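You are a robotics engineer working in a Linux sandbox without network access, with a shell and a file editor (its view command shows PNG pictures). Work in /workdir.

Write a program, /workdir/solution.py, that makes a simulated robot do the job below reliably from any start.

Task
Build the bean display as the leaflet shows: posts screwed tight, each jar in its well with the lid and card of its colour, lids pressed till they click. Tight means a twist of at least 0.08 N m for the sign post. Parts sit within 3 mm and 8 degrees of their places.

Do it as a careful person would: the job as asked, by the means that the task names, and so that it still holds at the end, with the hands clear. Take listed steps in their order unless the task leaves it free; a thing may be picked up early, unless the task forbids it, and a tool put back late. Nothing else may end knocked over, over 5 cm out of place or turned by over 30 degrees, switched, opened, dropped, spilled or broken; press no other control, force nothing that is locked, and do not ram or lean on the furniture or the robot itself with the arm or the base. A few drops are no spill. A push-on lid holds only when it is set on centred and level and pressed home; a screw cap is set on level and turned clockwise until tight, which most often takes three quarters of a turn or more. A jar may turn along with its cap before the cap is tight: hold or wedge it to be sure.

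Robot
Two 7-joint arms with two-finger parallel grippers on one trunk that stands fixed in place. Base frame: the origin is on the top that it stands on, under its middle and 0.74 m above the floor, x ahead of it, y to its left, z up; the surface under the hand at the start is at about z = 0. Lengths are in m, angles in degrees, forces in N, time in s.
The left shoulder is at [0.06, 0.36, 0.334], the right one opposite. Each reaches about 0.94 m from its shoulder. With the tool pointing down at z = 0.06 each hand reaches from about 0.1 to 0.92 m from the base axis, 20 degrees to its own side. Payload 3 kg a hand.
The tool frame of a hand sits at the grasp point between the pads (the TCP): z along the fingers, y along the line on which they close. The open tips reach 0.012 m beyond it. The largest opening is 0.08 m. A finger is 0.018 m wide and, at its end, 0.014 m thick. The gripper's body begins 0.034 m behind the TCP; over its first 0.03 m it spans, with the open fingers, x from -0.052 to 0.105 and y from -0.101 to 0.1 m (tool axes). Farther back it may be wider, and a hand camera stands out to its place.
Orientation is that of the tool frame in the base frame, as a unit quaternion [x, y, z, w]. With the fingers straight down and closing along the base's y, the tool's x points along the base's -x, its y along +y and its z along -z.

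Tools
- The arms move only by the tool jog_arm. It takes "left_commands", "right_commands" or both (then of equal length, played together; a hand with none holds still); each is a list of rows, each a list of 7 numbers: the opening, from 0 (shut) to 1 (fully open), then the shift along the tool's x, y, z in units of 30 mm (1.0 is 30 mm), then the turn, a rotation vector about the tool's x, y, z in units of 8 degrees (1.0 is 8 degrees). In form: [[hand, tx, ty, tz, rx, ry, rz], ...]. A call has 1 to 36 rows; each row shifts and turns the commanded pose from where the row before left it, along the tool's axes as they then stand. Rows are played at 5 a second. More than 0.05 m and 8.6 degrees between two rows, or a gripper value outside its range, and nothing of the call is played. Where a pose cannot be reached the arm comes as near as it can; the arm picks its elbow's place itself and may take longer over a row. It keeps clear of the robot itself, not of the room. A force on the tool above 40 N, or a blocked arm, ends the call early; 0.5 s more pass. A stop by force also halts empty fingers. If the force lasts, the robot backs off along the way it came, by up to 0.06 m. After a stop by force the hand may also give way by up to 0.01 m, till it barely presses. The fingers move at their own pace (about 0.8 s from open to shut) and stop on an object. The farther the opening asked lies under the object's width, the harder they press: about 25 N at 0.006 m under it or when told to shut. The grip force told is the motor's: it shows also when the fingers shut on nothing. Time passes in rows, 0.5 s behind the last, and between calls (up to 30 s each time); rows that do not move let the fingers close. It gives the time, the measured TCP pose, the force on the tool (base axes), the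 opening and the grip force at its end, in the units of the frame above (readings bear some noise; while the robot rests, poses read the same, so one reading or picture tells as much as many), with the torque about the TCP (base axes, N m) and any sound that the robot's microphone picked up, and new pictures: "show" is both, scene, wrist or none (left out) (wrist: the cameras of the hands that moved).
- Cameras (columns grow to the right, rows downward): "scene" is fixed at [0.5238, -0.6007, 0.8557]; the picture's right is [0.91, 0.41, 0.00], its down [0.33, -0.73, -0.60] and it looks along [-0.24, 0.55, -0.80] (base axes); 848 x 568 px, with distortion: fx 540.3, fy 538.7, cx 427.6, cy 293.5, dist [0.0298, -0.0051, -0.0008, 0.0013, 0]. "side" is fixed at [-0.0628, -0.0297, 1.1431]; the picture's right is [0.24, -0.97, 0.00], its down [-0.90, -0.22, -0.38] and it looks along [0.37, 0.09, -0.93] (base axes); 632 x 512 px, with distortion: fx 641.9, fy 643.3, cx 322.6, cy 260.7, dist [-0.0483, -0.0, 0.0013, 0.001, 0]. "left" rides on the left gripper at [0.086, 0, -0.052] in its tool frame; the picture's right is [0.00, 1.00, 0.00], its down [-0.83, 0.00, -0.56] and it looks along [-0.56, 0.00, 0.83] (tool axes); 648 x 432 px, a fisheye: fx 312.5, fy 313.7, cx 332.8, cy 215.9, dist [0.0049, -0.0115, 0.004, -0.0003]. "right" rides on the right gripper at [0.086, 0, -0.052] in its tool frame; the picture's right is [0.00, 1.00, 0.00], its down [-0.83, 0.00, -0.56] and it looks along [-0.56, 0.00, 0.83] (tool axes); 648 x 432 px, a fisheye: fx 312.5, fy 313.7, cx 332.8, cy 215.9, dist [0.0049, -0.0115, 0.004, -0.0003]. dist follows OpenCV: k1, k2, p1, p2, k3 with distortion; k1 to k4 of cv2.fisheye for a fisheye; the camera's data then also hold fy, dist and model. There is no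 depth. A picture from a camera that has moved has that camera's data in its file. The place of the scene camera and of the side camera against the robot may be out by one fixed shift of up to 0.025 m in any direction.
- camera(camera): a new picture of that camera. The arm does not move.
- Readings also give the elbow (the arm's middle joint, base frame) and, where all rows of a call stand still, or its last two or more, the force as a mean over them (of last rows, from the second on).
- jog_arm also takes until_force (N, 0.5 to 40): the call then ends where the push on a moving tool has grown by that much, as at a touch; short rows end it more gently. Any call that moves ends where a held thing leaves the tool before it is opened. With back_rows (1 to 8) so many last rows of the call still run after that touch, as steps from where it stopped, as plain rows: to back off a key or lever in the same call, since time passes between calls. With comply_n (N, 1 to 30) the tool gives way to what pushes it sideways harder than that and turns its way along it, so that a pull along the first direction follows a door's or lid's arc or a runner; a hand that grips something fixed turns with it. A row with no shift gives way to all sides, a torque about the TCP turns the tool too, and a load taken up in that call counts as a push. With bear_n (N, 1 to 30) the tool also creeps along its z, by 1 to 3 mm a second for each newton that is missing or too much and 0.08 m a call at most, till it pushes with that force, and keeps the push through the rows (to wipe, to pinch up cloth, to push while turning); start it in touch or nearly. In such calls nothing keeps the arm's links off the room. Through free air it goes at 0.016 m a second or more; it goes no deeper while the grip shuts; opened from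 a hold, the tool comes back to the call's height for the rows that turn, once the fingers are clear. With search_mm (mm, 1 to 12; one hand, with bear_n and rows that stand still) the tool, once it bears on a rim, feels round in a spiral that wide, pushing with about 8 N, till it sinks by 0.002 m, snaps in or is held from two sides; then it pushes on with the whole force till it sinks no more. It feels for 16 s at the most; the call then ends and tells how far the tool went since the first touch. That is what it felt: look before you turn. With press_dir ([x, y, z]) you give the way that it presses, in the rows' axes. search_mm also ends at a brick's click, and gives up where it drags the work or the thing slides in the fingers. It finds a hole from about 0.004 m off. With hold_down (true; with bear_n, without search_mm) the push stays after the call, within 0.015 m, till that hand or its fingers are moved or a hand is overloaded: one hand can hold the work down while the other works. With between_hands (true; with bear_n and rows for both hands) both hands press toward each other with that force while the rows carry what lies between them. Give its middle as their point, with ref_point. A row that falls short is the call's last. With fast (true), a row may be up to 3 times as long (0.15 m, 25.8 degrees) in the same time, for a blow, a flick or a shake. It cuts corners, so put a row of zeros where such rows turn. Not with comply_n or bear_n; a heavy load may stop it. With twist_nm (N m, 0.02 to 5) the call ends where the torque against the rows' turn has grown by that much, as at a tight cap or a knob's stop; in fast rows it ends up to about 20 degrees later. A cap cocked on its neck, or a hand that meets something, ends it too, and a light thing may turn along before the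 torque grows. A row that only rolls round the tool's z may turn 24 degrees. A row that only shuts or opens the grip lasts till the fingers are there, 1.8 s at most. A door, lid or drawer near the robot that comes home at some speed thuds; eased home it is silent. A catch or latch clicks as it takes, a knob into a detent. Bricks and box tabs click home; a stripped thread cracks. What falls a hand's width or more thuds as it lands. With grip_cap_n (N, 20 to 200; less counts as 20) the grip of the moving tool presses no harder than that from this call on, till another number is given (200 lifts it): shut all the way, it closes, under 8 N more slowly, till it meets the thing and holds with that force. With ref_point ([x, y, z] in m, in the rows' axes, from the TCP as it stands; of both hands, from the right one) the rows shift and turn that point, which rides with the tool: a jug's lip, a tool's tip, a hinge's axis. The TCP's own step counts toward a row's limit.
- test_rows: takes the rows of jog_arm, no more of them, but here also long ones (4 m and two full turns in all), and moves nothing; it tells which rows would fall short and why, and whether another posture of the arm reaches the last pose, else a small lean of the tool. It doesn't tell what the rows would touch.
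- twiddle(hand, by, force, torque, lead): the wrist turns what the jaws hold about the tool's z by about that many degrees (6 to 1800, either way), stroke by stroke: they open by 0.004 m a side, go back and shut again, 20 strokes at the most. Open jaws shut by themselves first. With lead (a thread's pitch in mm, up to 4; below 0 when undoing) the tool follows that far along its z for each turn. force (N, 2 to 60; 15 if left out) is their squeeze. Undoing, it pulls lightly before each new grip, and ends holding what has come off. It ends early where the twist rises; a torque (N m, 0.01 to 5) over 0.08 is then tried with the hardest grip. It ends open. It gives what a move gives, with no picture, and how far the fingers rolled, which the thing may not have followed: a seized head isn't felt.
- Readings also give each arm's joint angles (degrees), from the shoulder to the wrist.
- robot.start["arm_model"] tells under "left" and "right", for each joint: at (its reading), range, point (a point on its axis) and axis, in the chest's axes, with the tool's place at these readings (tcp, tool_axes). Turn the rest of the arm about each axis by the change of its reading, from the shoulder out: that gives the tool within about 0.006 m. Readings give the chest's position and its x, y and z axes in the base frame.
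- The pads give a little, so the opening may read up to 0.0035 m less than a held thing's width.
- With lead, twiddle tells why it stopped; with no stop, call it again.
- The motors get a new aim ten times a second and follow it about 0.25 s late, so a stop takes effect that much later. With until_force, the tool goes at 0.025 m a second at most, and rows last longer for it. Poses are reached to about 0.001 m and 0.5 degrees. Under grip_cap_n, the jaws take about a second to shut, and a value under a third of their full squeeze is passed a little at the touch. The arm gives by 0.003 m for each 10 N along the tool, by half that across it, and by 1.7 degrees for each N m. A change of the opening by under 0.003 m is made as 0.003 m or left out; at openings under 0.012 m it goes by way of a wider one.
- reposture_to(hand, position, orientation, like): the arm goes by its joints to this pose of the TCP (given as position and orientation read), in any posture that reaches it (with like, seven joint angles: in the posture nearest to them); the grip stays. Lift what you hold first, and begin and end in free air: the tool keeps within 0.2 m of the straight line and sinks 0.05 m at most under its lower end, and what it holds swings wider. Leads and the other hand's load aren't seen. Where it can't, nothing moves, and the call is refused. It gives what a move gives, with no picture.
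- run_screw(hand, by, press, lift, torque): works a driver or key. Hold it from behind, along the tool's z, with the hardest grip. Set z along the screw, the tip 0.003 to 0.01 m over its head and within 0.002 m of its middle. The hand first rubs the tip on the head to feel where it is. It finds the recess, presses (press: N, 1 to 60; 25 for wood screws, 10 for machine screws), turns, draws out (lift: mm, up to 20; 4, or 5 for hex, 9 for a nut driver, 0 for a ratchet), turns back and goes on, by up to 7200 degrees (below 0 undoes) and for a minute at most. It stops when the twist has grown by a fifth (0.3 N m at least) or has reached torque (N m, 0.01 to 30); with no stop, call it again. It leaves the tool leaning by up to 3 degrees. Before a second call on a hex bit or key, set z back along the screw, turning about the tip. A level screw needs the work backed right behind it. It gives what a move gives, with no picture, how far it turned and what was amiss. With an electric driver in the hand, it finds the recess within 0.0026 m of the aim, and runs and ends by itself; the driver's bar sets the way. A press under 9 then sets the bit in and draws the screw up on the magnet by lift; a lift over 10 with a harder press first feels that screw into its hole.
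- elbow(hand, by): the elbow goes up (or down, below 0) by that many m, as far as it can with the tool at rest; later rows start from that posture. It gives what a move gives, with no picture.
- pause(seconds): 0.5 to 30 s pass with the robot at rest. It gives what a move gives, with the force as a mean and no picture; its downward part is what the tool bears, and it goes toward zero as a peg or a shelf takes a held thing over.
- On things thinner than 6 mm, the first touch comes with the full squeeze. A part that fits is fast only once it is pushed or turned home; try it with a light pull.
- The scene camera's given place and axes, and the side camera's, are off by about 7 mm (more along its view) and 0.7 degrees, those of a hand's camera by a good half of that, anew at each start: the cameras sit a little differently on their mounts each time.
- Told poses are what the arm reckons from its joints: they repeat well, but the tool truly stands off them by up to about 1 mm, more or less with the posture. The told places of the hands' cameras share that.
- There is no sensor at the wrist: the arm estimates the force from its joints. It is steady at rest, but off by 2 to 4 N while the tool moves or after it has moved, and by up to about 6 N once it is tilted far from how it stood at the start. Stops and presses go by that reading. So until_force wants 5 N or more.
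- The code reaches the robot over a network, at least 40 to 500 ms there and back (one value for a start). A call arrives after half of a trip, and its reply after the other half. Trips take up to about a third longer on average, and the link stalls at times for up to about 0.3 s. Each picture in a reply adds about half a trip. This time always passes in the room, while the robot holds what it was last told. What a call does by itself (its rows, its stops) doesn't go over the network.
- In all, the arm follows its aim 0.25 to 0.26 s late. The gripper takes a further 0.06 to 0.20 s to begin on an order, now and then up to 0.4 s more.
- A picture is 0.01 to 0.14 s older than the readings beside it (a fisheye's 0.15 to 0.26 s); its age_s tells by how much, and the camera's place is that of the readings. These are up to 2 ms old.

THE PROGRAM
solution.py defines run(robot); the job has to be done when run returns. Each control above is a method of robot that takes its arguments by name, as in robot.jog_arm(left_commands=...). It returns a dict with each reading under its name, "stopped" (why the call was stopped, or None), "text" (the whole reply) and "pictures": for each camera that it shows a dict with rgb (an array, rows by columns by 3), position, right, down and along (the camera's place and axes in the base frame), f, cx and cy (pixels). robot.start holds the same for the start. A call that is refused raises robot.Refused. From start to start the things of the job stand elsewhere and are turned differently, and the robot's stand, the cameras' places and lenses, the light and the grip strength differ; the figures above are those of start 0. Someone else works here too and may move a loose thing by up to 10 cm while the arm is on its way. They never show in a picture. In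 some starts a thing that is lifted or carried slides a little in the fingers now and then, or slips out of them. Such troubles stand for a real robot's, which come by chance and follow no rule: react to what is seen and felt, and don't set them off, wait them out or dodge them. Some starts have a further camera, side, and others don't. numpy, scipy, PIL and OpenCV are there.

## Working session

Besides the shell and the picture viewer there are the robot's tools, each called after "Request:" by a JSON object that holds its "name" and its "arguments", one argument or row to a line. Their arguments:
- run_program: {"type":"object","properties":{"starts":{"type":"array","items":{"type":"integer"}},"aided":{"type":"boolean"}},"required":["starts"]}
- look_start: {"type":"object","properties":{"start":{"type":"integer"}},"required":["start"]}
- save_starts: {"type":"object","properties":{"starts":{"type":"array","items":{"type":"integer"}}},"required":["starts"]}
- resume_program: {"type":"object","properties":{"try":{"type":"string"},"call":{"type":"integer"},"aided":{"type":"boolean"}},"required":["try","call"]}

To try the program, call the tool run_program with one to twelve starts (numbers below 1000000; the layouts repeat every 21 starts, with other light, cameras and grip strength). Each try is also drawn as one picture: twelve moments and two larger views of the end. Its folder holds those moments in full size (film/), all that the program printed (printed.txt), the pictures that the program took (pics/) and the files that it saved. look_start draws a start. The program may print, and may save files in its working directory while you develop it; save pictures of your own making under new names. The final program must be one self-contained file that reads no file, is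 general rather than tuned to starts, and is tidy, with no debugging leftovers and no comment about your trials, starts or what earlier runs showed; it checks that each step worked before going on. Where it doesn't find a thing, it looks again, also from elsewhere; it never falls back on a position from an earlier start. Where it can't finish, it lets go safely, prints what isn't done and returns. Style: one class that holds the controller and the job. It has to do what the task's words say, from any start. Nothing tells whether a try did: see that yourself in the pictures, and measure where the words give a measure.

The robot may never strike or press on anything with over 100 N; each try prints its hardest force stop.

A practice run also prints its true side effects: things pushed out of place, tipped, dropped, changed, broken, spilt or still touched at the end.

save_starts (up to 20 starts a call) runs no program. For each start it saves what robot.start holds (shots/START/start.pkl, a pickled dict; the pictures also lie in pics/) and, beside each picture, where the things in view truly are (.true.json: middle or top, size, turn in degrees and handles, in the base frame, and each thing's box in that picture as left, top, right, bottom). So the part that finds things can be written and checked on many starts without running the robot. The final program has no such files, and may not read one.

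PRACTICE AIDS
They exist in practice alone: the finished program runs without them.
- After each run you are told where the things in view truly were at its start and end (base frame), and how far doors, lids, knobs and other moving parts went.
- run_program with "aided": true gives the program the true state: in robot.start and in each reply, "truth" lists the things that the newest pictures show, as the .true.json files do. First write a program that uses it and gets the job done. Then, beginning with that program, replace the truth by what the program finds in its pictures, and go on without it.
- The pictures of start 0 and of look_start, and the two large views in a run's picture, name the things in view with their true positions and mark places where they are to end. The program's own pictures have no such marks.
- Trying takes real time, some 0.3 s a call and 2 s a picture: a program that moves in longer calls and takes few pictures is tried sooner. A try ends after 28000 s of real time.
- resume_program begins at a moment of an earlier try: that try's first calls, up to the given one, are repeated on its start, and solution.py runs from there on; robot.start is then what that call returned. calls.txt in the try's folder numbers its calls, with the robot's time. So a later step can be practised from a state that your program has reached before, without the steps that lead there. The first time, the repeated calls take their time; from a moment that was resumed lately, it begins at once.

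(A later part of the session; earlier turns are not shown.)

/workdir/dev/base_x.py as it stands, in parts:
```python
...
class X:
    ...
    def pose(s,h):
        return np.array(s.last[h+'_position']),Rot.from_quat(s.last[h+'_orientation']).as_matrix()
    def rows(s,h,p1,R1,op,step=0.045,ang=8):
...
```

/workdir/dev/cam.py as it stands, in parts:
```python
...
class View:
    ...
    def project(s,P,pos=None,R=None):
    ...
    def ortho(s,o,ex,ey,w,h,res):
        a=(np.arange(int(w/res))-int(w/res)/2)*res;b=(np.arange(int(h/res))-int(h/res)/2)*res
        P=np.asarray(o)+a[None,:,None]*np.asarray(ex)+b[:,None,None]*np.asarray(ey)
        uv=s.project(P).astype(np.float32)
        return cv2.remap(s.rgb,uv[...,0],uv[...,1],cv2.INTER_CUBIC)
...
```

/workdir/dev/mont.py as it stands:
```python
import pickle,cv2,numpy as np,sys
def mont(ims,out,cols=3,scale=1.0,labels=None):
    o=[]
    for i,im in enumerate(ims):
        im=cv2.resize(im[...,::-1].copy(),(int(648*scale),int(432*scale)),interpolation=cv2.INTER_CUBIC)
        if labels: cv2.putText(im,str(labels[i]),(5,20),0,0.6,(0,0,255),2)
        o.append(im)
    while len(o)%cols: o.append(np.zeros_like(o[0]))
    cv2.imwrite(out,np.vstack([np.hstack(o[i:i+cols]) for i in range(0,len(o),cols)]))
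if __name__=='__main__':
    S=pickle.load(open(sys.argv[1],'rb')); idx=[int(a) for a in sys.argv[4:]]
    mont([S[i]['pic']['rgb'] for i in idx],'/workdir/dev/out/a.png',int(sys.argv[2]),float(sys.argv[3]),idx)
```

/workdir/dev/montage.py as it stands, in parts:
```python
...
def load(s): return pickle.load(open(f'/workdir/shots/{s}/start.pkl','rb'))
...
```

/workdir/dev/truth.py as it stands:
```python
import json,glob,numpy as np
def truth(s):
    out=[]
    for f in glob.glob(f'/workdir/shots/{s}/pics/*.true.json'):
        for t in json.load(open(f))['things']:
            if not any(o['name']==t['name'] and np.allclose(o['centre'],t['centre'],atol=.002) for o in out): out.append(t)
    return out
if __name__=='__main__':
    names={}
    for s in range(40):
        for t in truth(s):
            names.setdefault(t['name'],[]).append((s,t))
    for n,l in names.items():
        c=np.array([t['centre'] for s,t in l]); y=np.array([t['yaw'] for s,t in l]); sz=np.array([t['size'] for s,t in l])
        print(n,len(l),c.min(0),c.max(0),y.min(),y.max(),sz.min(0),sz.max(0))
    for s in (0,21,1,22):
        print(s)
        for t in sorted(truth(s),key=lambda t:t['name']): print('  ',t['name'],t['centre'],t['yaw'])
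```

Request:
{"name": "run_program", "arguments": {
  "starts": [0,13,18],
  "aided": true
}}

```text
start 0: the program ran to its end; ended at 113 s after 73 calls; force stops 0; side effects: none; picture: runs/004_start0/film.png
truly, at the start (base frame, m): house blend jar middle [0.485, 0.402, 0.031], turned -29.0 degrees; house blend card middle [0.324, -0.301, 0.028], turned -81.0 degrees; highland coffee jar middle [0.268, 0.289, 0.031], turned -107.0 degrees; highland coffee card middle [0.312, -0.222, 0.028], turned -81.0 degrees; filter coffee jar middle [0.125, 0.231, 0.031], turned 135.0 degrees; filter coffee card middle [0.379, -0.293, 0.028], turned -81.0 degrees; valley coffee jar middle [0.26, 0.372, 0.031], turned 139.0 degrees; valley coffee card middle [0.367, -0.214, 0.028], turned -81.0 degrees; brass finial middle [0.446, -0.16, 0.013], turned 174.0 degrees; brass finial middle [0.038, 0.186, 0.013], turned 157.0 degrees; header sign middle [0.368, 0.029, 0.023], turned -93.0 degrees; jar lid middle [0.185, -0.341, 0.008], turned 98.0 degrees; jar lid middle [0.552, 0.317, 0.008], turned 25.0 degrees; jar lid middle [0.505, -0.338, 0.008], turned -21.0 degrees; jar lid middle [0.448, -0.092, 0.008], turned -93.0 degrees; sign post middle [0.381, 0.325, 0.09], turned -82.0 degrees
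truly, at the end (base frame, m): house blend jar middle [0.485, 0.402, 0.031], turned -29.0 degrees; house blend card middle [0.324, -0.301, 0.028], turned -81.0 degrees; highland coffee jar middle [0.268, 0.289, 0.031], turned -107.0 degrees; highland coffee card middle [0.312, -0.222, 0.028], turned -81.0 degrees; filter coffee jar middle [0.125, 0.231, 0.031], turned 135.0 degrees; filter coffee card middle [0.379, -0.293, 0.028], turned -81.0 degrees; valley coffee jar middle [0.26, 0.372, 0.031], turned 139.0 degrees; valley coffee card middle [0.367, -0.214, 0.028], turned -81.0 degrees; brass finial middle [0.446, -0.16, 0.013], turned 174.0 degrees; brass finial middle [0.038, 0.186, 0.013], turned 157.0 degrees; header sign middle [0.368, 0.029, 0.023], turned -93.0 degrees; jar lid middle [0.185, -0.341, 0.008], turned 98.0 degrees; jar lid middle [0.552, 0.317, 0.008], turned 25.0 degrees; jar lid middle [0.505, -0.338, 0.008], turned -21.0 degrees; jar lid middle [0.448, -0.092, 0.008], turned -93.0 degrees; sign post middle [0.381, 0.325, 0.09], turned -82.0 degrees
.7, 1.3, 0.9] J [14.0, -23.4, 15.3, 142.5, 6.7, 60.3, 114.7] t 73.4 None
shot 20 right hand
go left [0.42 0.15 0.33] err [ 0.1 -0.3  0.3] [-0.34 -0.11 -0.46] F [-0.2, -1.6, -0.5] J [27.5, -22.7, 2.6, 142.6, 1.4, 59.8, 28.7] t 76.6 None
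go left [0.42 0.45 0.35] err [-2.2 -0.5  0.5] [-0.23  0.    0.34] F [1.6, -1.5, -0.4] J [11.7, -35.8, -23.0, 147.4, -14.2, 66.9, -1.4] t 79.4 None
go right [ 0.42 -0.3   0.35] err [ 0.4 -0.3 -0.8] [ 0.23 -0.11 -0.34] F [-1.4, -0.4, 1.9] J [17.9, -33.9, -7.7, 148.4, -4.5, 65.2, 13.8] t 82.7 None
go right [ 0.42 -0.15  0.33] err [-1.  -0.5  0.4] [ 0.   -0.11  0.11] F [-1.8, -2.1, 1.0] J [26.6, -22.8, 3.5, 142.7, 1.5, 60.1, 29.0] t 84.9 None
go left [0.42   0.0888 0.4409] err [ 1.   0.6 -1.9] [0.44 0.26 0.32] F [4.2, -2.3, 0.9] J [80.6, -50.4, -48.8, 149.4, 15.6, 34.2, -67.3] t 88.9 None
go right [ 0.42 -0.15  0.33] err [ 0.   0.1 -0.5] [ 0.   -0.11  0.11] F [-1.8, -1.8, 1.3] J [26.6, -22.6, 3.5, 142.6, 1.5, 59.9, 29.0] t 90.5 None
go right [ 0.42 -0.15  0.33] err [0.2 0.2 0.8] [-0.23  0.23  0.11] F [-1.9, -1.8, 0.9] J [26.6, -22.5, 3.5, 142.3, 1.5, 60.4, 29.0] t 91.4 None
shot 21 left hand
go right [ 0.42 -0.15  0.33] err [ 0.   0.  -0.5] [ 0.   -0.11  0.11] F [-1.9, -1.4, 1.0] J [26.5, -22.6, 3.5, 142.6, 1.5, 59.9, 29.0] t 92.5 None
go right [ 0.42 -0.15  0.33] err [0.  0.3 0.4] [0.11 0.04 0.03] F [-0.3, 0.2, 1.8] J [33.1, -22.6, -2.7, 142.5, -1.1, 60.1, -13.8] t 94.3 None
go right [ 0.42 -0.15  0.33] err [-0.1  0.3 -0.9] [-0.08  0.08  0.  ] F [-3.2, -0.7, 1.6] J [39.7, -22.7, -8.9, 142.5, -3.9, 60.1, -56.6] t 96.2 None
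shot 22 left hand
go right [ 0.42 -0.15  0.33] err [-0.1  0.4  0.6] [ 0.   -0.11 -0.46] F [-1.1, 0.5, 0.3] J [26.2, -22.7, 3.8, 142.5, 1.6, 60.1, 29.5] t 99.4 None
go right [ 0.42 -0.15  0.33] err [ 0.4 -0.3  0.2] [0.41 0.08 0.33] F [-0.4, -0.8, 1.5] J [18.8, -23.0, 10.6, 142.6, 5.1, 60.1, 70.7] t 101.3 None
go right [ 0.42 -0.15  0.33] err [-0.7  0.5 -0.3] [-0.24 -0.08 -0.16] F [-2.4, -1.4, 0.7] J [10.9, -23.8, 18.3, 142.5, 8.1, 60.6, 113.9] t 103.2 None
shot 23 left hand
go right [ 0.42 -0.15  0.33] err [-0.1 -0.1 -0.3] [-0.23  0.23  0.34] F [-0.6, -1.4, 0.6] J [26.1, -22.5, 3.9, 142.4, 1.6, 60.3, 28.7] t 106.5 None
go right [ 0.42 -0.45  0.35] err [-1.7 -0.4 -0.5] [ 0.34  0.11 -0.23] F [-0.6, -0.8, 0.2] J [9.3, -35.0, -21.2, 147.3, -12.7, 66.4, -2.9] t 108.7 None
go left [0.42 0.3  0.35] err [ 0.9 -0.8 -0.5] [ 0.   -0.34 -0.34] F [2.1, -0.8, -1.8] J [19.9, -34.0, -9.3, 148.4, -5.8, 65.1, 14.2] t 112.6 None

start 13: the program ran to its end; ended at 114 s after 73 calls; force stops 0; side effects: none; picture: runs/004_start13/film.png
truly, at the start (base frame, m): house blend jar middle [0.509, 0.275, 0.031], turned -98.0 degrees; house blend card middle [0.31, -0.359, 0.028], turned -90.0 degrees; highland coffee jar middle [0.089, -0.038, 0.031], turned 169.0 degrees; highland coffee card middle [0.31, -0.279, 0.028], turned -90.0 degrees; filter coffee jar middle [0.319, 0.236, 0.031], turned -143.0 degrees; filter coffee card middle [0.366, -0.359, 0.028], turned -90.0 degrees; valley coffee jar middle [0.066, 0.187, 0.031], turned -122.0 degrees; valley coffee card middle [0.366, -0.279, 0.028], turned -90.0 degrees; brass finial middle [0.485, 0.022, 0.013], turned 95.0 degrees; brass finial middle [0.206, 0.257, 0.013], turned 137.0 degrees; header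 sign middle [0.387, -0.034, 0.023], turned -91.0 degrees; jar lid middle [0.491, -0.339, 0.008], turned -136.0 degrees; jar lid middle [0.451, -0.082, 0.008], turned -129.0 degrees; jar lid middle [0.217, -0.303, 0.008], turned -55.0 degrees; jar lid middle [0.277, -0.502, 0.008], turned -155.0 degrees; sign post middle [0.41, 0.268, 0.09], turned -81.0 degrees
truly, at the end (base frame, m): house blend jar middle [0.509, 0.275, 0.031], turned -98.0 degrees; house blend card middle [0.31, -0.359, 0.028], turned -90.0 degrees; highland coffee jar middle [0.089, -0.038, 0.031], turned 169.0 degrees; highland coffee card middle [0.31, -0.279, 0.028], turned -90.0 degrees; filter coffee jar middle [0.319, 0.236, 0.031], turned -143.0 degrees; filter coffee card middle [0.366, -0.359, 0.028], turned -90.0 degrees; valley coffee jar middle [0.066, 0.187, 0.031], turned -122.0 degrees; valley coffee card middle [0.366, -0.279, 0.028], turned -90.0 degrees; brass finial middle [0.485, 0.022, 0.013], turned 95.0 degrees; brass finial middle [0.206, 0.257, 0.013], turned 137.0 degrees; header sign middle [0.387, -0.034, 0.023], turned -91.0 degrees; jar lid middle [0.491, -0.339, 0.008], turned -136.0 degrees; jar lid middle [0.451, -0.082, 0.008], turned -129.0 degrees; jar lid middle [0.217, -0.303, 0.008], turned -55.0 degrees; jar lid middle [0.277, -0.502, 0.008], turned -155.0 degrees; sign post middle [0.41, 0.268, 0.09], turned -81.0 degrees
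 [0.1, -1.1, 0.3] J [-19.7, -32.9, 45.6, 141.6, 25.1, 64.9, 99.9] t 76.5 None
shot 20 right hand
go left [0.42 0.15 0.33] err [0.2 0.1 0. ] [-0.34  0.11 -0.46] F [-0.7, 1.2, 0.1] J [-2.0, -26.1, 29.9, 142.2, 14.9, 61.6, 17.7] t 80.0 None
go left [0.42 0.45 0.35] err [-1.1  0.   0.8] [ 0.11 -0.11  0.11] F [-0.1, 0.0, -0.8] J [-16.7, -32.8, 2.4, 147.6, 1.4, 65.0, -15.2] t 82.3 None
go right [ 0.42 -0.3   0.35] err [ 1.1 -0.7 -1. ] [ 0.11 -0.11  0.23] F [-0.8, 1.0, 0.8] J [12.6, -33.5, -2.9, 148.4, -1.7, 65.0, 10.6] t 85.6 None
go right [ 0.42 -0.15  0.33] err [0.1 1.4 0.1] [ 0.   -0.11  0.23] F [-1.2, -1.3, 0.6] J [19.6, -22.8, 10.1, 142.4, 4.5, 60.1, 26.6] t 87.3 None
go left [0.42   0.0888 0.4409] err [ 0.1 -0.8 -0.1] [ 0.08 -0.19 -0.18] F [0.2, 1.3, -0.5] J [42.1, -32.6, -16.6, 145.6, 54.8, 51.2, -94.9] t 90.8 None
go right [ 0.42 -0.15  0.33] err [-0.6  0.3  0.2] [-0.11  0.34 -0.34] F [-1.2, -0.6, 0.1] J [19.5, -22.8, 10.1, 142.3, 4.5, 60.6, 26.9] t 91.7 None
go right [ 0.42 -0.15  0.33] err [-0.4 -0.6  0. ] [ 0.11 -0.11  0.23] F [-2.0, -0.5, 0.8] J [19.6, -23.1, 10.0, 142.7, 4.5, 60.0, 26.3] t 92.6 None
shot 21 left hand
go right [ 0.42 -0.15  0.33] err [ 0.   0.6 -0.4] [ 0.11 -0.11 -0.23] F [-0.4, -1.1, 1.0] J [19.5, -22.9, 10.2, 142.6, 4.5, 60.0, 27.0] t 93.9 None
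go right [ 0.42 -0.15  0.33] err [ 0.9 -0.8  0.6] [-0.36 -0.03  0.28] F [-1.2, 0.4, 1.4] J [26.3, -22.4, 3.7, 142.2, 1.2, 60.4, -16.2] t 95.8 None
go right [ 0.42 -0.15  0.33] err [-0.5  0.5  0.4] [-0.24  0.08 -0.16] F [-0.7, 1.1, 1.4] J [34.7, -22.5, -4.1, 142.3, -1.9, 60.4, -58.0] t 97.8 None
shot 22 left hand
go right [ 0.42 -0.15  0.33] err [-0.1  0.1  0.9] [ 0.23 -0.11 -0.34] F [-0.1, 0.4, 1.2] J [19.9, -23.0, 9.7, 142.6, 4.5, 60.1, 26.9] t 101.3 None
go right [ 0.42 -0.15  0.33] err [-0.2  0.1 -0.4] [ 0.36 -0.03 -0.03] F [-0.9, 1.1, 1.7] J [12.5, -23.7, 16.6, 142.6, 8.0, 60.2, 68.8] t 103.2 None
go right [ 0.42 -0.15  0.33] err [ 0.3 -0.2  0.1] [-0.32  0.16 -0.  ] F [-0.7, 0.9, 0.6] J [6.5, -24.3, 22.3, 142.2, 10.0, 61.0, 112.0] t 105.2 None
shot 23 left hand
go right [ 0.42 -0.15  0.33] err [-0.1  0.  -0.3] [ 0.   -0.11  0.46] F [-1.7, 0.3, 2.1] J [20.9, -22.9, 8.8, 142.6, 3.9, 60.0, 26.5] t 108.7 None
go right [ 0.42 -0.45  0.35] err [-0.6 -0.4 -0.4] [0.11 0.23 0.  ] F [-1.1, 1.2, 0.7] J [3.7, -33.7, -16.1, 147.3, -9.6, 65.9, -5.7] t 110.8 None
go left [0.42 0.3  0.35] err [-0.9 -0.1  0.1] [0.   0.   0.23] F [-0.5, -0.3, 0.2] J [-7.0, -35.0, 14.8, 148.3, 9.2, 66.0, 1.6] t 114.1 None

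start 18: the program ran to its end; ended at 106 s after 73 calls; force stops 0; side effects: none; picture: runs/004_start18/film.png
truly, at the start (base frame, m): house blend jar middle [0.14, 0.176, 0.031], turned -15.0 degrees; house blend card middle [0.328, -0.454, 0.028], turned -92.0 degrees; highland coffee jar middle [0.493, 0.327, 0.031], turned 127.0 degrees; highland coffee card middle [0.33, -0.374, 0.028], turned -92.0 degrees; filter coffee jar middle [0.451, 0.116, 0.031], turned -112.0 degrees; filter coffee card middle [0.384, -0.455, 0.028], turned -92.0 degrees; valley coffee jar middle [0.242, 0.32, 0.031], turned -136.0 degrees; valley coffee card middle [0.386, -0.375, 0.028], turned -92.0 degrees; brass finial middle [0.402, -0.168, 0.013], turned -47.0 degrees; brass finial middle [0.514, 0.182, 0.013], turned 161.0 degrees; header sign middle [0.358, -0.07, 0.023], turned -90.0 degrees; jar lid middle [0.468, -0.492, 0.008], turned 121.0 degrees; jar lid middle [0.459, -0.086, 0.008], turned 61.0 degrees; jar lid middle [0.094, -0.081, 0.008], turned 164.0 degrees; jar lid middle [0.415, -0.234, 0.008], turned 84.0 degrees; sign post middle [0.277, 0.234, 0.09], turned -56.0 degrees
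truly, at the end (base frame, m): house blend jar middle [0.14, 0.176, 0.031], turned -15.0 degrees; house blend card middle [0.328, -0.454, 0.028], turned -92.0 degrees; highland coffee jar middle [0.493, 0.327, 0.031], turned 127.0 degrees; highland coffee card middle [0.33, -0.374, 0.028], turned -92.0 degrees; filter coffee jar middle [0.451, 0.116, 0.031], turned -112.0 degrees; filter coffee card middle [0.384, -0.455, 0.028], turned -92.0 degrees; valley coffee jar middle [0.242, 0.32, 0.031], turned -136.0 degrees; valley coffee card middle [0.386, -0.375, 0.028], turned -92.0 degrees; brass finial middle [0.402, -0.168, 0.013], turned -47.0 degrees; brass finial middle [0.514, 0.182, 0.013], turned 161.0 degrees; header sign middle [0.358, -0.07, 0.023], turned -90.0 degrees; jar lid middle [0.468, -0.492, 0.008], turned 121.0 degrees; jar lid middle [0.459, -0.086, 0.008], turned 61.0 degrees; jar lid middle [0.094, -0.081, 0.008], turned 164.0 degrees; jar lid middle [0.415, -0.234, 0.008], turned 84.0 degrees; sign post middle [0.277, 0.234, 0.09], turned -56.0 degrees
 [-18.0, -31.9, 44.2, 141.5, 23.7, 64.6, 100.8] t 70.1 None
shot 20 right hand
go left [0.42 0.15 0.33] err [ 0.  -0.8  0.1] [-0.23 -0.11 -0.23] F [0.2, -1.9, 1.7] J [0.5, -25.7, 27.8, 142.3, 13.5, 61.1, 19.0] t 73.2 None
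go left [0.42 0.45 0.35] err [-1.4  1.2  0. ] [-0.34  0.    0.23] F [1.5, 2.0, 2.5] J [-14.6, -32.6, 0.2, 147.6, 0.4, 65.1, -14.4] t 75.2 None
go right [ 0.42 -0.3   0.35] err [ 0.4 -0.4 -0.4] [ 0.23 -0.23 -0.11] F [1.0, -0.3, -0.2] J [-26.3, -39.7, 31.4, 147.7, 21.1, 68.8, -9.0] t 78.3 None
go right [ 0.42 -0.15  0.33] err [-0.6  0.8  0. ] [-0.34 -0.23  0.46] F [0.5, -0.9, -0.3] J [-22.4, -34.4, 47.9, 141.2, 27.0, 65.9, 8.0] t 79.7 None
go left [0.42   0.0888 0.4409] err [-0.8  1.6  1.2] [-0.28 -0.11 -0.03] F [0.5, 2.1, 0.4] J [44.2, -33.5, -18.6, 146.0, 53.7, 50.4, -94.1] t 83.6 None
go right [ 0.42 -0.15  0.33] err [ 0.3 -0.4  0.8] [ 0.   -0.23 -0.11] F [0.5, 0.2, -0.2] J [-22.4, -34.4, 47.7, 141.3, 27.1, 65.9, 8.1] t 84.4 None
go right [ 0.42 -0.15  0.33] err [ 0.3 -0.3 -0.4] [ 0.   -0.23 -0.11] F [0.6, 0.1, 0.4] J [-22.4, -34.3, 47.8, 141.4, 27.1, 65.7, 8.1] t 85.1 None
shot 21 left hand
go right [ 0.42 -0.15  0.33] err [-0.2  0.4  0.1] [-0.11  0.34  0.34] F [0.3, -0.5, 0.1] J [-22.4, -34.0, 47.7, 141.1, 26.9, 66.2, 7.9] t 86.0 None
go right [ 0.42 -0.15  0.33] err [-0.4 -0.3 -0.2] [ 0.26 -0.02  0.13] F [0.5, 0.2, 0.7] J [-13.0, -29.8, 39.7, 141.9, 21.1, 63.3, -32.1] t 87.9 None
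go right [ 0.42 -0.15  0.33] err [ 0.   0.2 -0.2] [-0.24 -0.08  0.  ] F [0.5, -0.5, -0.3] J [-4.9, -26.9, 32.7, 142.1, 15.9, 62.0, -72.7] t 89.6 None
shot 22 left hand
go right [ 0.42 -0.15  0.33] err [ 0.  -0.1 -0.1] [ 0.    0.23 -0.23] F [0.1, 0.1, -0.5] J [-22.2, -33.8, 47.5, 141.1, 26.8, 66.0, 8.5] t 92.8 None
go right [ 0.42 -0.15  0.33] err [-0.1  0.4  0.5] [ 0.27 -0.24 -0.39] F [-0.6, -1.4, -0.7] J [-30.5, -40.2, 53.8, 140.6, 33.9, 69.4, 48.0] t 94.5 None
go right [ 0.42 -0.15  0.33] err [ 0.8 -0.1 -1.1] [-0.24 -0.24 -0.16] F [0.5, -0.6, 0.6] J [-38.6, -47.8, 59.2, 139.6, 41.1, 74.5, 86.8] t 96.3 None
shot 23 left hand
go right [ 0.42 -0.15  0.33] err [-0.5  0.1  0.3] [0.11 0.23 0.57] F [1.3, -0.5, 0.4] J [-21.3, -33.6, 46.8, 141.3, 26.5, 65.8, 8.0] t 99.4 None
go right [ 0.42 -0.45  0.35] err [ 0.4 -0.4  1.2] [-0.11  0.    0.11] F [-0.2, -0.1, -0.5] J [-35.9, -34.4, 19.5, 147.0, 11.8, 66.3, -24.5] t 102.1 None
go left [0.42 0.3  0.35] err [ 0.7 -0.7  1. ] [ 0.23  0.34 -0.23] F [1.7, -0.2, 0.9] J [-5.6, -34.3, 13.7, 147.8, 8.2, 66.3, 2.2] t 106.0 None
```

```bash
cd /workdir; python3 dev/mont.py runs/004_start0/shots.pkl 3 1.0 18 19 20 21 22 23
```

```text
(no output)
```

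View /workdir/dev/out/a.png

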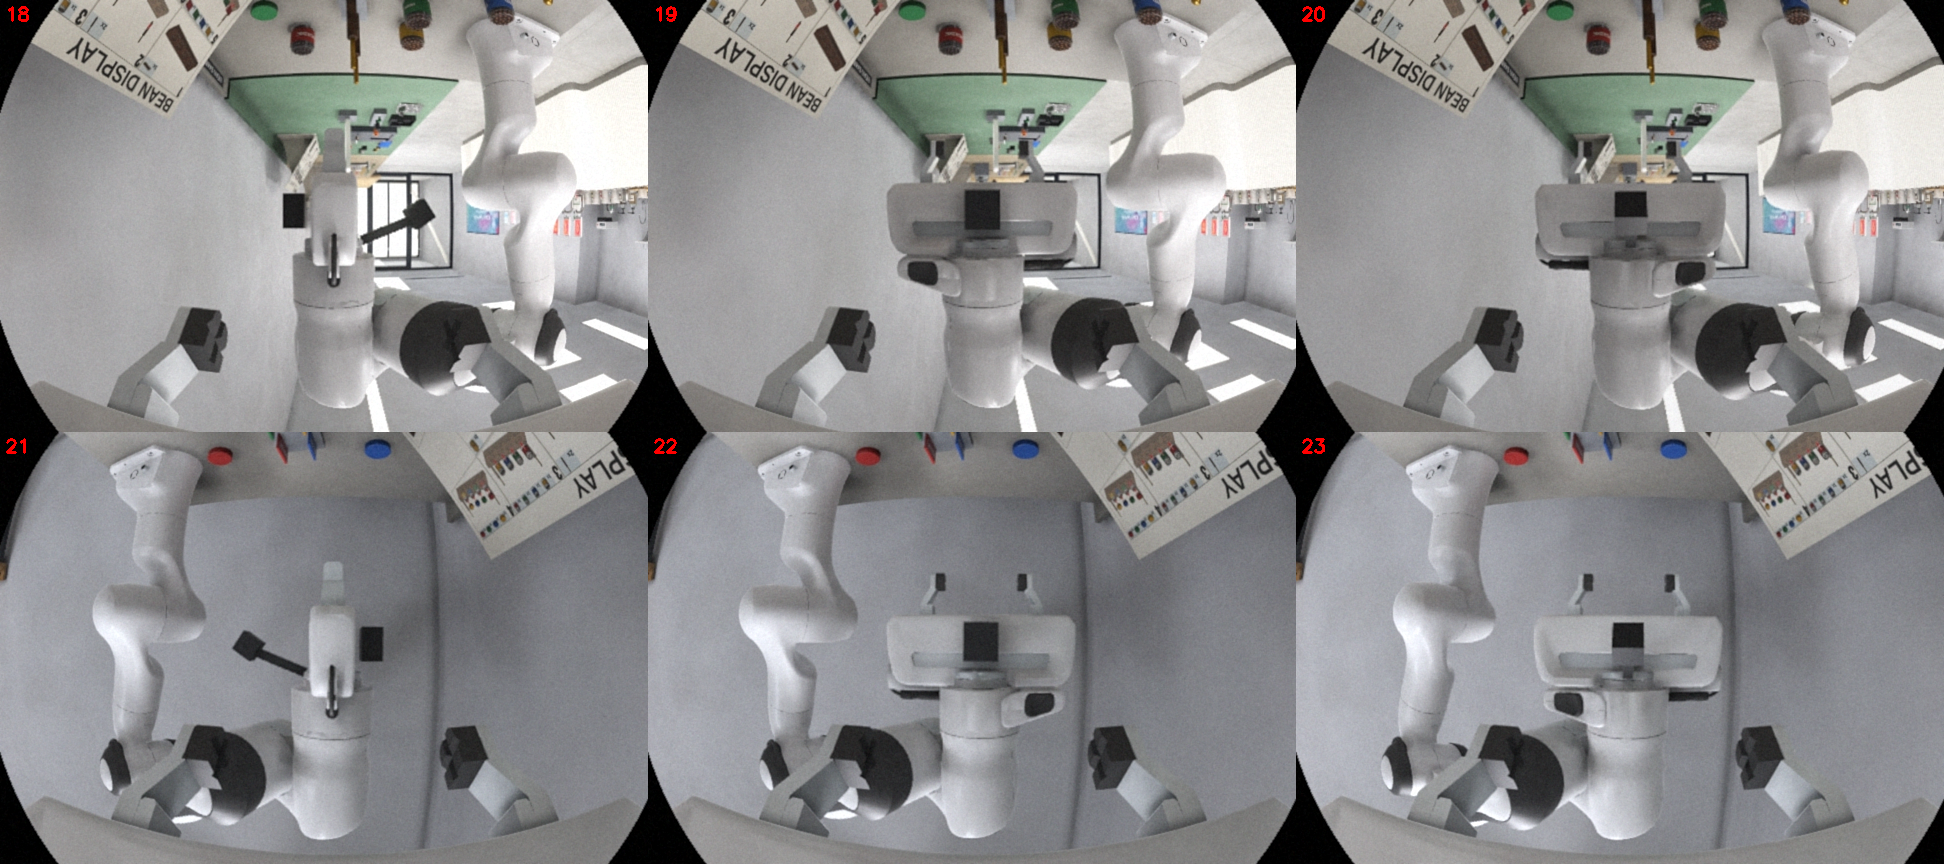

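```bash
cd /workdir; python3 - <<'E'
import sys;sys.path.insert(0,'dev')
from cam import *
S=pickle.load(open('runs/004_start0/shots.pkl','rb'))
ims=[]
for i,o,ax,off in((18,'left',0,0),(19,'left',1,0),(21,'right',0,0),(22,'right',1,0)):
    r=S[i]['read'];p=np.array(r[o+'_position']);R=Rot.from_quat(r[o+'_orientation']).as_matrix()
    v=View(S[i]['pic'])
    print(i,'cam in tool',R.T@(v.pos-p))
    res=0.0004
    im=v.ortho(p-R[:,2]*0.12,R[:,ax],R[:,2],0.36,0.32,res)
    im=np.ascontiguousarray(im);h,w=im.shape[:2]
    for k in range(-8,9):
        x=int(w/2+k*0.02/res);y=int(h/2+k*0.02/res)
        for j in range(-8,9):
            cv2.circle(im,(x,int(h/2+j*0.02/res)),1,(255,0,0),-1)
        cv2.putText(im,str(k*20),(x-12,12),0,0.4,(255,0,0),1);cv2.putText(im,str(k*20-120),(0,y+4),0,0.4,(255,0,0),1)
    ims.append(im)
cv2.imwrite('dev/out/a.png',np.vstack([np.hstack(ims[:2]),np.hstack(ims[2:])])[...,::-1])
E
```

```text
18 cam in tool [ 3.07031709e-04 -3.30671354e-01 -6.71772362e-02]
19 cam in tool [-0.33039636 -0.00223568 -0.06983427]
21 cam in tool [-8.94938946e-05  3.29530374e-01 -6.81182397e-02]
22 cam in tool [-3.29702782e-01  9.72180626e-05 -6.89663406e-02]
```

View /workdir/dev/out/a.png

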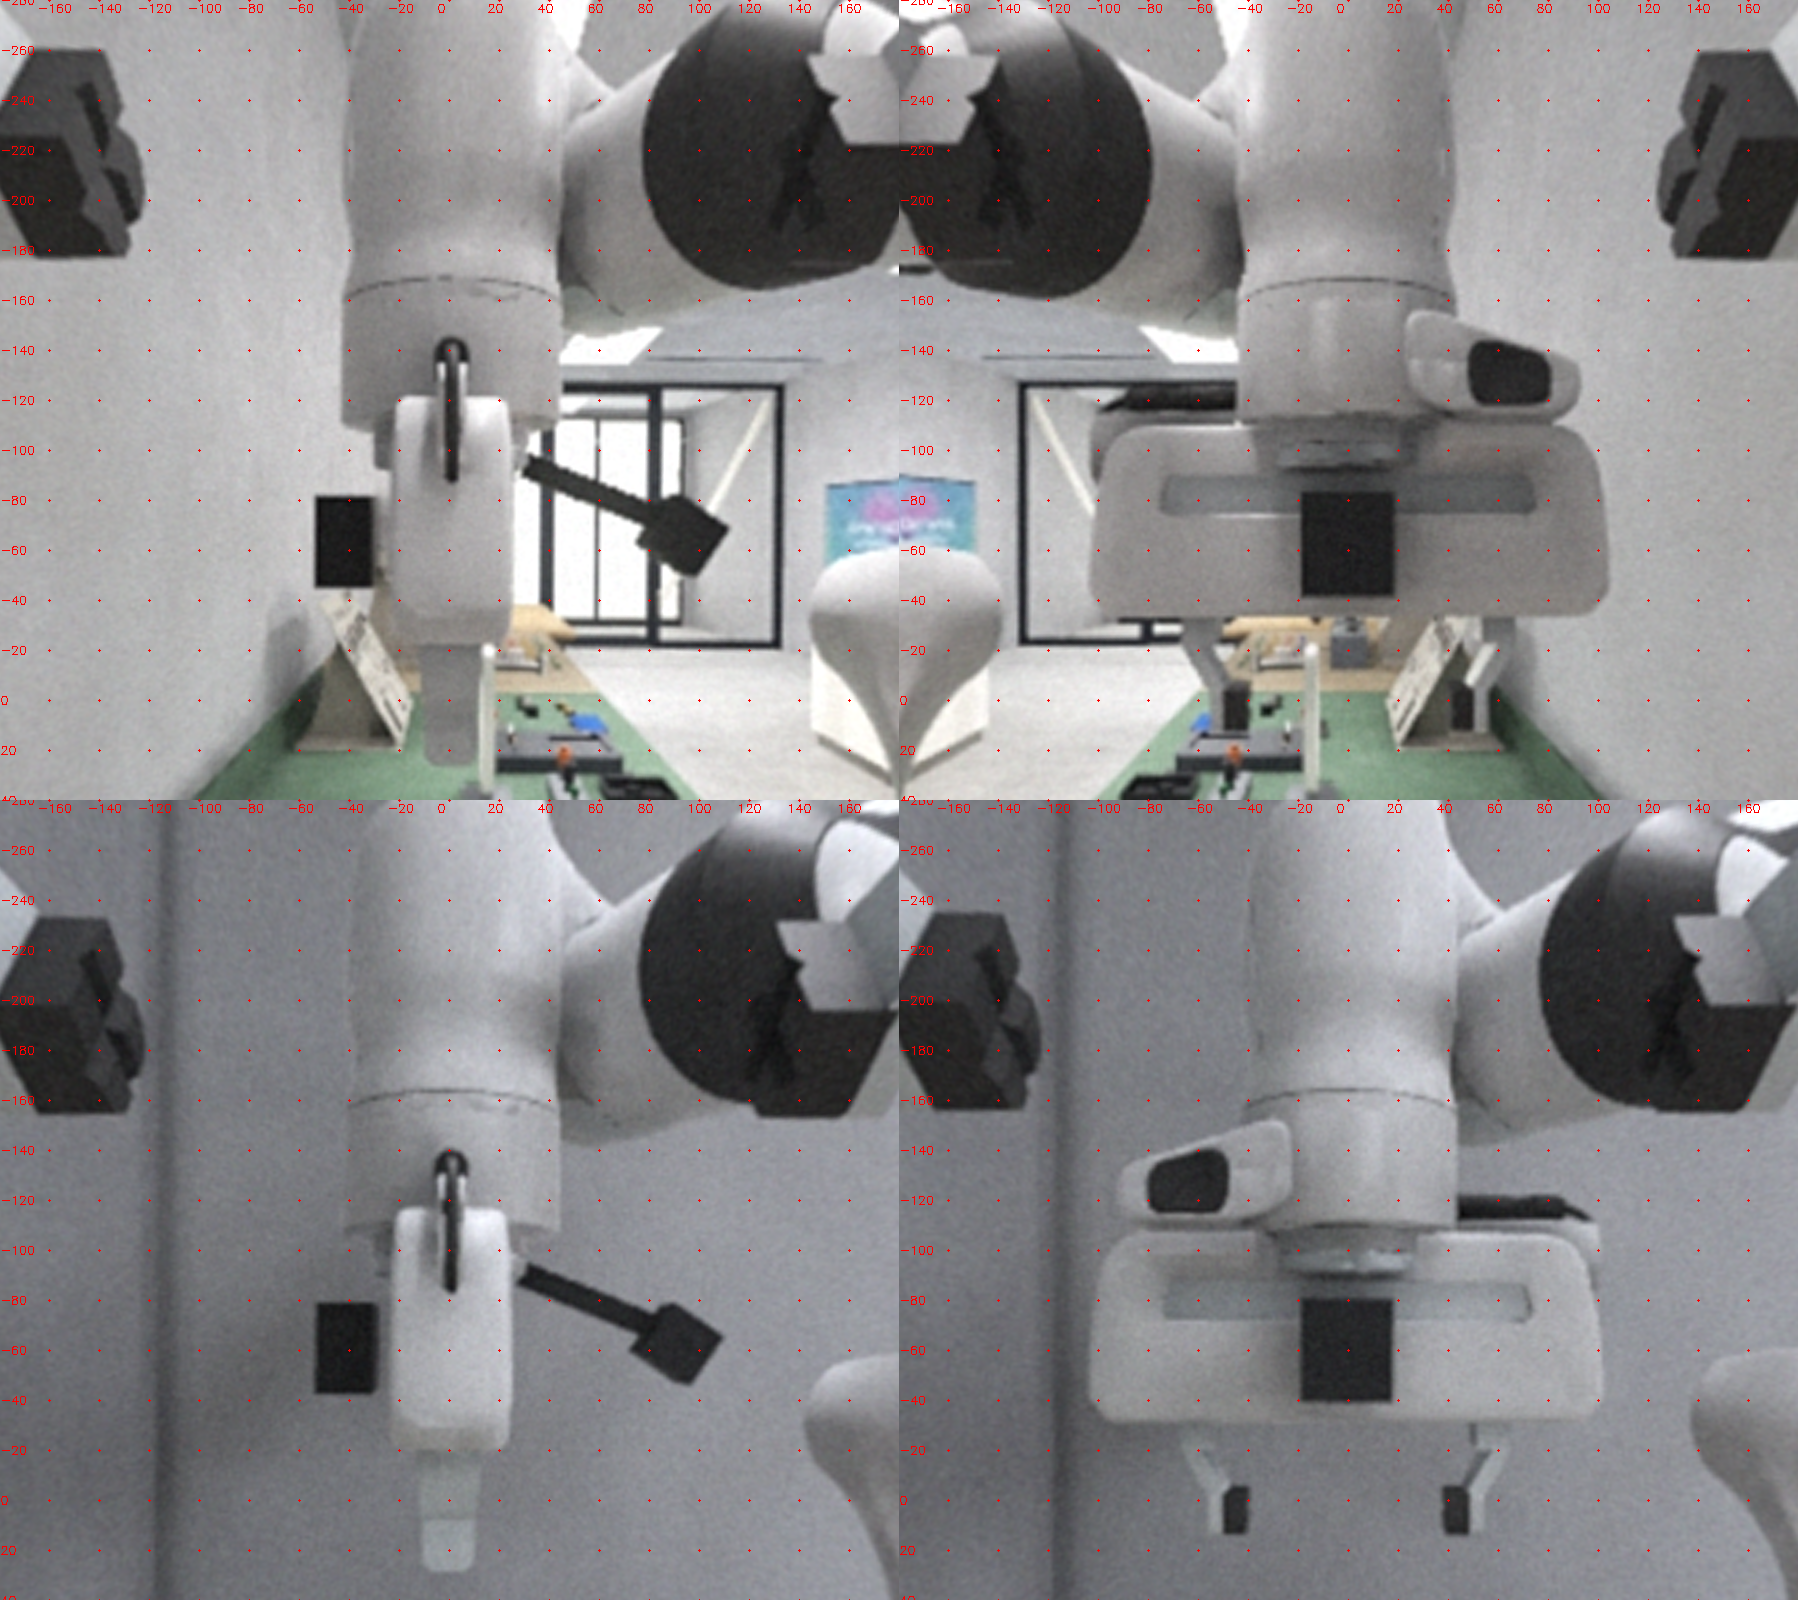

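```bash
cd /workdir
cat > dev/calib1.py <<'E'
import sys;sys.path.insert(0,'/workdir/dev')
from cam import *
from scipy.optimize import least_squares
from scipy.ndimage import gaussian_filter1d
from truth import truth
G0=dict(L=.185,xb=.064,xf=-.064,hx=.044,hr=.0035,wx=.004,wp=.084,wr=.0265,sx=-.0465,sl=.029,sw=.0025,H=.027)
def model(g):
    P=[];N=[];K=[]
    def circle(cx,cy,r,n,k):
        a=np.arange(n)*2*np.pi/n
        for c,s in zip(np.cos(a),np.sin(a)): P.append([cx+r*c,cy+r*s,0]);N.append([c,s,0]);K.append(k)
    for i in(-1.5,-.5,.5,1.5):
        circle(g['wx'],i*g['wp'],g['wr'],36,0)
        for s in(-1,1):
            for t in np.linspace(-.024,.024,7): P.append([g['sx']+s*g['sw'],i*g['wp']+t,0]);N.append([s,0,0]);K.append(1)
            P.append([g['sx'],i*g['wp']+s*g['sl'],0]);N.append([0,s,0]);K.append(1)
    for s in(-1,1):
        circle(g['hx'],s*.165,g['hr'],10,2)
        for t in np.linspace(-.052,.052,12): P.append([t,s*g['L'],0]);N.append([0,s,0]);K.append(3)
        for t in np.linspace(-.17,.17,30): P.append([g['xb'] if s>0 else g['xf'],t,0]);N.append([s,0,0]);K.append(3)
    return np.array(P),np.array(N,float),np.array(K)
def selfmask(uv):
    u=np.abs(uv[:,0]-333);v=uv[:,1]
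    return (v>4)&(u<300)&(np.hypot(u,v-216)<318)&~((v>285)&(u>95)&(u<175+(v-285)*.9))&(v<425-u*u/1500)
def match(v,pos,R,g,reach):
    P,N,K=model(g);uv=v.project(P,pos,R)
    T=np.cross(N,[0,0,1.]);t=v.project(P+T*1e-4,pos,R)-uv;t/=np.linalg.norm(t,axis=1)[:,None]
    n=np.c_[t[:,1],-t[:,0]];n*=np.sign(np.sum(n*(v.project(P+N*1e-4,pos,R)-uv),1))[:,None]
    wall=-np.sum(n*(v.project(P-[0,0,.012],pos,R)-uv),1)
    s=np.arange(-reach-2,reach+2.01,.5)
    im=v.rgb.astype(np.float32);prof=0
    for o in(-1,0,1):
        q=(uv[:,None]+s[None,:,None]*n[:,None]+o*t[:,None]*np.where(K==2,.3,1)[:,None,None]).astype(np.float32)
        prof=prof+cv2.remap(im,q[...,0],q[...,1],cv2.INTER_LINEAR)/3
    d=gaussian_filter1d(prof,1.4,axis=1,order=1)*2
    lum=d.mean(2);chroma=-(d[...,0]-d[...,2])
    sc=np.where((K<3)[:,None],lum,np.where((wall<-1.5)[:,None],-lum,chroma))
    w=sc*np.exp(-.5*(s/reach)**2);w[:,:4]=0;w[:,-4:]=0
    i=w.argmax(1).clip(1,len(s)-2);r=np.arange(len(i));a,b,c=sc[r,i-1],sc[r,i],sc[r,i+1]
    off=s[i]+.5*np.clip(.5*(a-c)/np.minimum(a-2*b+c,-1e-6),-1,1)
    ok=selfmask(uv)&(b>4)&((K!=0)|(wall>2))&((K!=1)|(np.abs(wall)>3))&((K!=3)|(np.abs(wall)>1.5))
    return ok,uv+off[:,None]*n,n
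def pose(x,pos,R): return pos+x[:3],Rot.from_rotvec(x[3:6]).as_matrix()@R
def pnp(v,pos,R,g,sched=(12,8,4,2.5,2)):
    P=model(g)[0]
    for reach in sched:
        ok,m,n=match(v,pos,R,g,reach)
        f=lambda x:np.sum((v.project(P[ok],*pose(x,pos,R))-m[ok])*n[ok],1)
        r=least_squares(f,np.zeros(6),loss='cauchy',f_scale=reach/6,x_scale=[1e-3]*3+[3e-3]*3)
        pos,R=pose(r.x,pos,R)
    return pos,R,ok,m,n,f(r.x)
def coarse(v):
    res=.002;im=v.ortho([.27,0,.027],[1,0,0],[0,1,0],.4,.9,res).astype(float)
    wood=((im[...,0]-im[...,2])/(im.sum(2)+20)>.1)&((im[...,0]-im[...,1])>(im[...,1]-im[...,2])*.9)
    wood=cv2.morphologyEx(wood.astype(np.uint8),cv2.MORPH_CLOSE,np.ones((3,3)));wood=cv2.morphologyEx(wood,cv2.MORPH_OPEN,np.ones((7,7)))
    c=max(cv2.findContours(wood,0,2)[0],key=cv2.contourArea);(cx,cy),(w,h),a=cv2.minAreaRect(c)
    if w>h:a-=90
    return np.array([.27+(cx-100)*res,(cy-225)*res,.027]),np.radians(a)
if __name__=='__main__':
    D=[]
    for st in(0,13,18):
        S=pickle.load(open(f'/workdir/runs/004_start{st}/shots.pkl','rb'))
        b,a=coarse(View(S[8]['pic']));Rb=Rot.from_euler('z',a).as_matrix();print(st,b,np.degrees(a))
        for s in S[:18]:
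            v=View(s['pic']);pos,R,ok,m,n,r=pnp(v,Rb.T@(v.pos-b),Rb.T@v.R,G0)
            D.append(dict(st=st,s=s,v=v,pos=pos,R=R,b=b,a=a))
    g=dict(G0);keys=[k for k in g if k not in('H','hx')]
    for it in range(4):
        for d in D: d['pos'],d['R'],d['ok'],d['m'],d['n'],d['r']=pnp(d['v'],d['pos'],d['R'],g,(2,))
        # Schur: project out per-view pose
        A=0;B=0
        for d in D:
            ok=d['ok'];f=lambda x,gg:np.sum((d['v'].project(model(gg)[0][ok],*pose(x,d['pos'],d['R']))-d['m'][ok])*d['n'][ok],1)
            r=f(np.zeros(6),g);w=1/np.sqrt(1+(r/.35)**2)
            Jp=np.array([(f(e*1e-5,g)-r)/1e-5 for e in np.eye(6)]).T*w[:,None]
            Jg=np.array([(f(np.zeros(6),{**g,k:g[k]+1e-5})-r)/1e-5 for k in keys]).T*w[:,None]
            Jg-=Jp@np.linalg.lstsq(Jp,Jg,rcond=None)[0];A=A+Jg.T@Jg;B=B+Jg.T@(r*w)
        dx=-np.linalg.solve(A,B)
        for k,x in zip(keys,dx): g[k]+=x
        print({k:round(x*1000,2) for k,x in g.items()},np.median(np.abs(np.concatenate([d['r'] for d in D]))))
    print([(int(d['ok'].sum()),round(float(np.median(np.abs(d['r']))),2)) for d in D])
    pickle.dump(D,open('/workdir/dev/out/pnp.pkl','wb'))
E
python3 dev/calib1.py
```

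```text
0 [0.256 0.03  0.027] 0.0
13 [ 0.254      -0.01300003  0.027     ] -0.0
18 [ 0.253      -0.06600003  0.027     ] 0.0
{'L': np.float64(184.86), 'xb': np.float64(63.9), 'xf': np.float64(-63.92), 'hx': 44.0, 'hr': np.float64(3.4), 'wx': np.float64(3.96), 'wp': np.float64(83.94), 'wr': np.float64(26.58), 'sx': np.float64(-46.84), 'sl': np.float64(29.01), 'sw': np.float64(2.51), 'H': 27.0} 0.13364107370220343
{'L': np.float64(184.82), 'xb': np.float64(63.87), 'xf': np.float64(-63.9), 'hx': 44.0, 'hr': np.float64(3.37), 'wx': np.float64(3.94), 'wp': np.float64(83.92), 'wr': np.float64(26.59), 'sx': np.float64(-46.94), 'sl': np.float64(29.01), 'sw': np.float64(2.52), 'H': 27.0} 0.12009219761709125
{'L': np.float64(184.8), 'xb': np.float64(63.86), 'xf': np.float64(-63.89), 'hx': 44.0, 'hr': np.float64(3.36), 'wx': np.float64(3.94), 'wp': np.float64(83.92), 'wr': np.float64(26.6), 'sx': np.float64(-46.98), 'sl': np.float64(29.01), 'sw': np.float64(2.52), 'H': 27.0} 0.09877111381769982
{'L': np.float64(184.8), 'xb': np.float64(63.86), 'xf': np.float64(-63.89), 'hx': 44.0, 'hr': np.float64(3.36), 'wx': np.float64(3.94), 'wp': np.float64(83.92), 'wr': np.float64(26.6), 'sx': np.float64(-46.99), 'sl': np.float64(29.01), 'sw': np.float64(2.52), 'H': 27.0} 0.09381579712806715
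[(140, 0.11), (139, 0.12), (228, 0.13), (154, 0.09), (136, 0.12), (141, 0.11), (165, 0.1), (180, 0.13), (160, 0.12), (138, 0.13), (167, 0.12), (238, 0.14), (153, 0.1), (131, 0.12), (143, 0.1), (160, 0.11), (192, 0.12), (158, 0.13), (140, 0.08), (186, 0.08), (229, 0.09), (150, 0.08), (132, 0.09), (160, 0.07), (224, 0.11), (194, 0.07), (157, 0.07), (139, 0.08), (182, 0.11), (229, 0.12), (181, 0.11), (146, 0.1), (164, 0.09), (206, 0.13), (198, 0.08), (160, 0.09), (140, 0.09), (138, 0.07), (238, 0.1), (157, 0.06), (113, 0.09), (143, 0.06), (162, 0.06), (163, 0.09), (159, 0.07), (140, 0.08), (137, 0.08), (231, 0.13), (155, 0.07), (118, 0.07), (142, 0.06), (163, 0.09), (156, 0.09), (155, 0.08)]
```

```bash
cd /workdir
cat > dev/calib2.py <<'E'
import sys;sys.path.insert(0,'/workdir/dev')
from cam import *
from scipy.optimize import least_squares
np.set_printoptions(precision=2,suppress=True,linewidth=200)
D=pickle.load(open('/workdir/dev/out/pnp.pkl','rb'))
for st in(0,13,18):
  for h in('right','left'):
    V=[d for d in D if d['st']==st and d['s']['cam']==h]
    def res(x):
        out=[]
        Rb=Rot.from_euler('z',x[9]).as_matrix()
        for d in V:
            v=d['v'];p=v.pos+v.R@x[:3];R=v.R@Rot.from_rotvec(x[3:6]).as_matrix()
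            out.append(np.r_[(p-(x[6:9]+Rb@d['pos']))*1000,np.degrees(Rot.from_matrix(R@(Rb@d['R']).T).as_rotvec())])
        return np.array(out)
    r=least_squares(lambda x:(res(x)*[1,1,1,5,5,5]).ravel(),np.r_[np.zeros(6),V[0]['b'],0],x_scale=1e-3)
    x=r.x;print(st,h,'he',x[:3]*1000,np.degrees(x[3:6]),'base',x[6:9]*1000,np.degrees(x[9]).round(2),'rms',np.sqrt((res(x)**2).mean(0)))
    if st==0:print(res(x))
    # told camera in tool frame
    if st==0:
      for d in V[:3]:
        rd=d['s']['read'];p=np.array(rd[h+'_position']);R=Rot.from_quat(rd[h+'_orientation']).as_matrix();v=d['v']
        print('   told',R.T@(v.pos-p)*1000,Rot.from_matrix(R.T@v.R).as_euler('YXZ',degrees=True))
E
python3 dev/calib2.py
```

```text
0 right he [-0.55 -0.5  -3.04] [ 0.01 -0.09  0.16] base [255.43  29.87  28.31] -0.02 rms [0.41 0.54 0.35 0.12 0.18 0.12]
[[-0.43 -0.95  0.59  0.19  0.07  0.04]
 [-0.47  0.47 -0.04 -0.08 -0.14 -0.04]
 [ 0.16  0.03  0.31 -0.07  0.17 -0.03]
 [-0.34  0.27 -0.28 -0.24 -0.02  0.06]
 [ 0.32 -0.37  0.37  0.09  0.14  0.03]
 [-0.43  0.3  -0.2  -0.02 -0.15  0.27]
 [ 0.54 -0.01 -0.31  0.09  0.4  -0.21]
 [ 0.06  0.88  0.1  -0.1  -0.01 -0.04]
 [ 0.59 -0.63 -0.54  0.02  0.18 -0.1 ]]
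   told [ 87.28   0.31 -52.59] [-34.13  -0.17  90.07]
   told [ 86.79   0.89 -52.25] [-34.24  -0.08  90.11]
   told [ 87.     0.68 -51.95] [-34.23  -0.01  89.91]
0 left he [ 0.71  3.16 -8.86] [ 0.02 -0.36 -0.14] base [255.1   30.46  30.03] 0.03 rms [0.64 0.27 0.17 0.09 0.21 0.11]
[[ 0.05  0.15  0.17 -0.15  0.21 -0.  ]
 [-0.4   0.15  0.17 -0.04 -0.27  0.01]
 [ 0.21  0.3   0.12  0.08  0.32 -0.04]
 [-1.29 -0.16 -0.42  0.14 -0.35 -0.18]
 [ 0.97  0.16  0.03 -0.03  0.18  0.02]
 [-0.41 -0.16 -0.06  0.03 -0.08  0.14]
 [ 0.11 -0.25  0.07  0.14 -0.01  0.17]
 [ 0.8   0.33 -0.01  0.05 -0.04 -0.16]
 [-0.03 -0.53 -0.07 -0.04 -0.03  0.08]]
   told [ 85.65  -0.22 -51.71] [-34.2    0.01  90.09]
   told [ 85.85  -0.57 -51.43] [-34.4   -0.    89.98]
   told [ 85.7   -0.54 -51.34] [-34.22  -0.08  90.11]
13 right he [-4.98  0.22  0.77] [-0.05 -0.34 -0.05] base [255.01 -20.21  28.22] -0.23 rms [0.39 0.52 0.28 0.09 0.16 0.09]
13 left he [-1.87 -0.07 -1.63] [ 0.02 -0.19  0.52] base [254.75 -20.2   29.27] -0.16 rms [0.35 0.25 0.14 0.07 0.1  0.08]
18 right he [-4.18  0.78  0.4 ] [-0.19 -0.03 -0.04] base [255.3  -70.68  27.03] -0.11 rms [0.21 0.36 0.53 0.13 0.14 0.06]
18 left he [-0.34 -1.76 -0.27] [ 0.09  0.26 -0.19] base [254.72 -69.68  25.5 ] 0.02 rms [0.33 0.21 0.34 0.07 0.12 0.07]
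```

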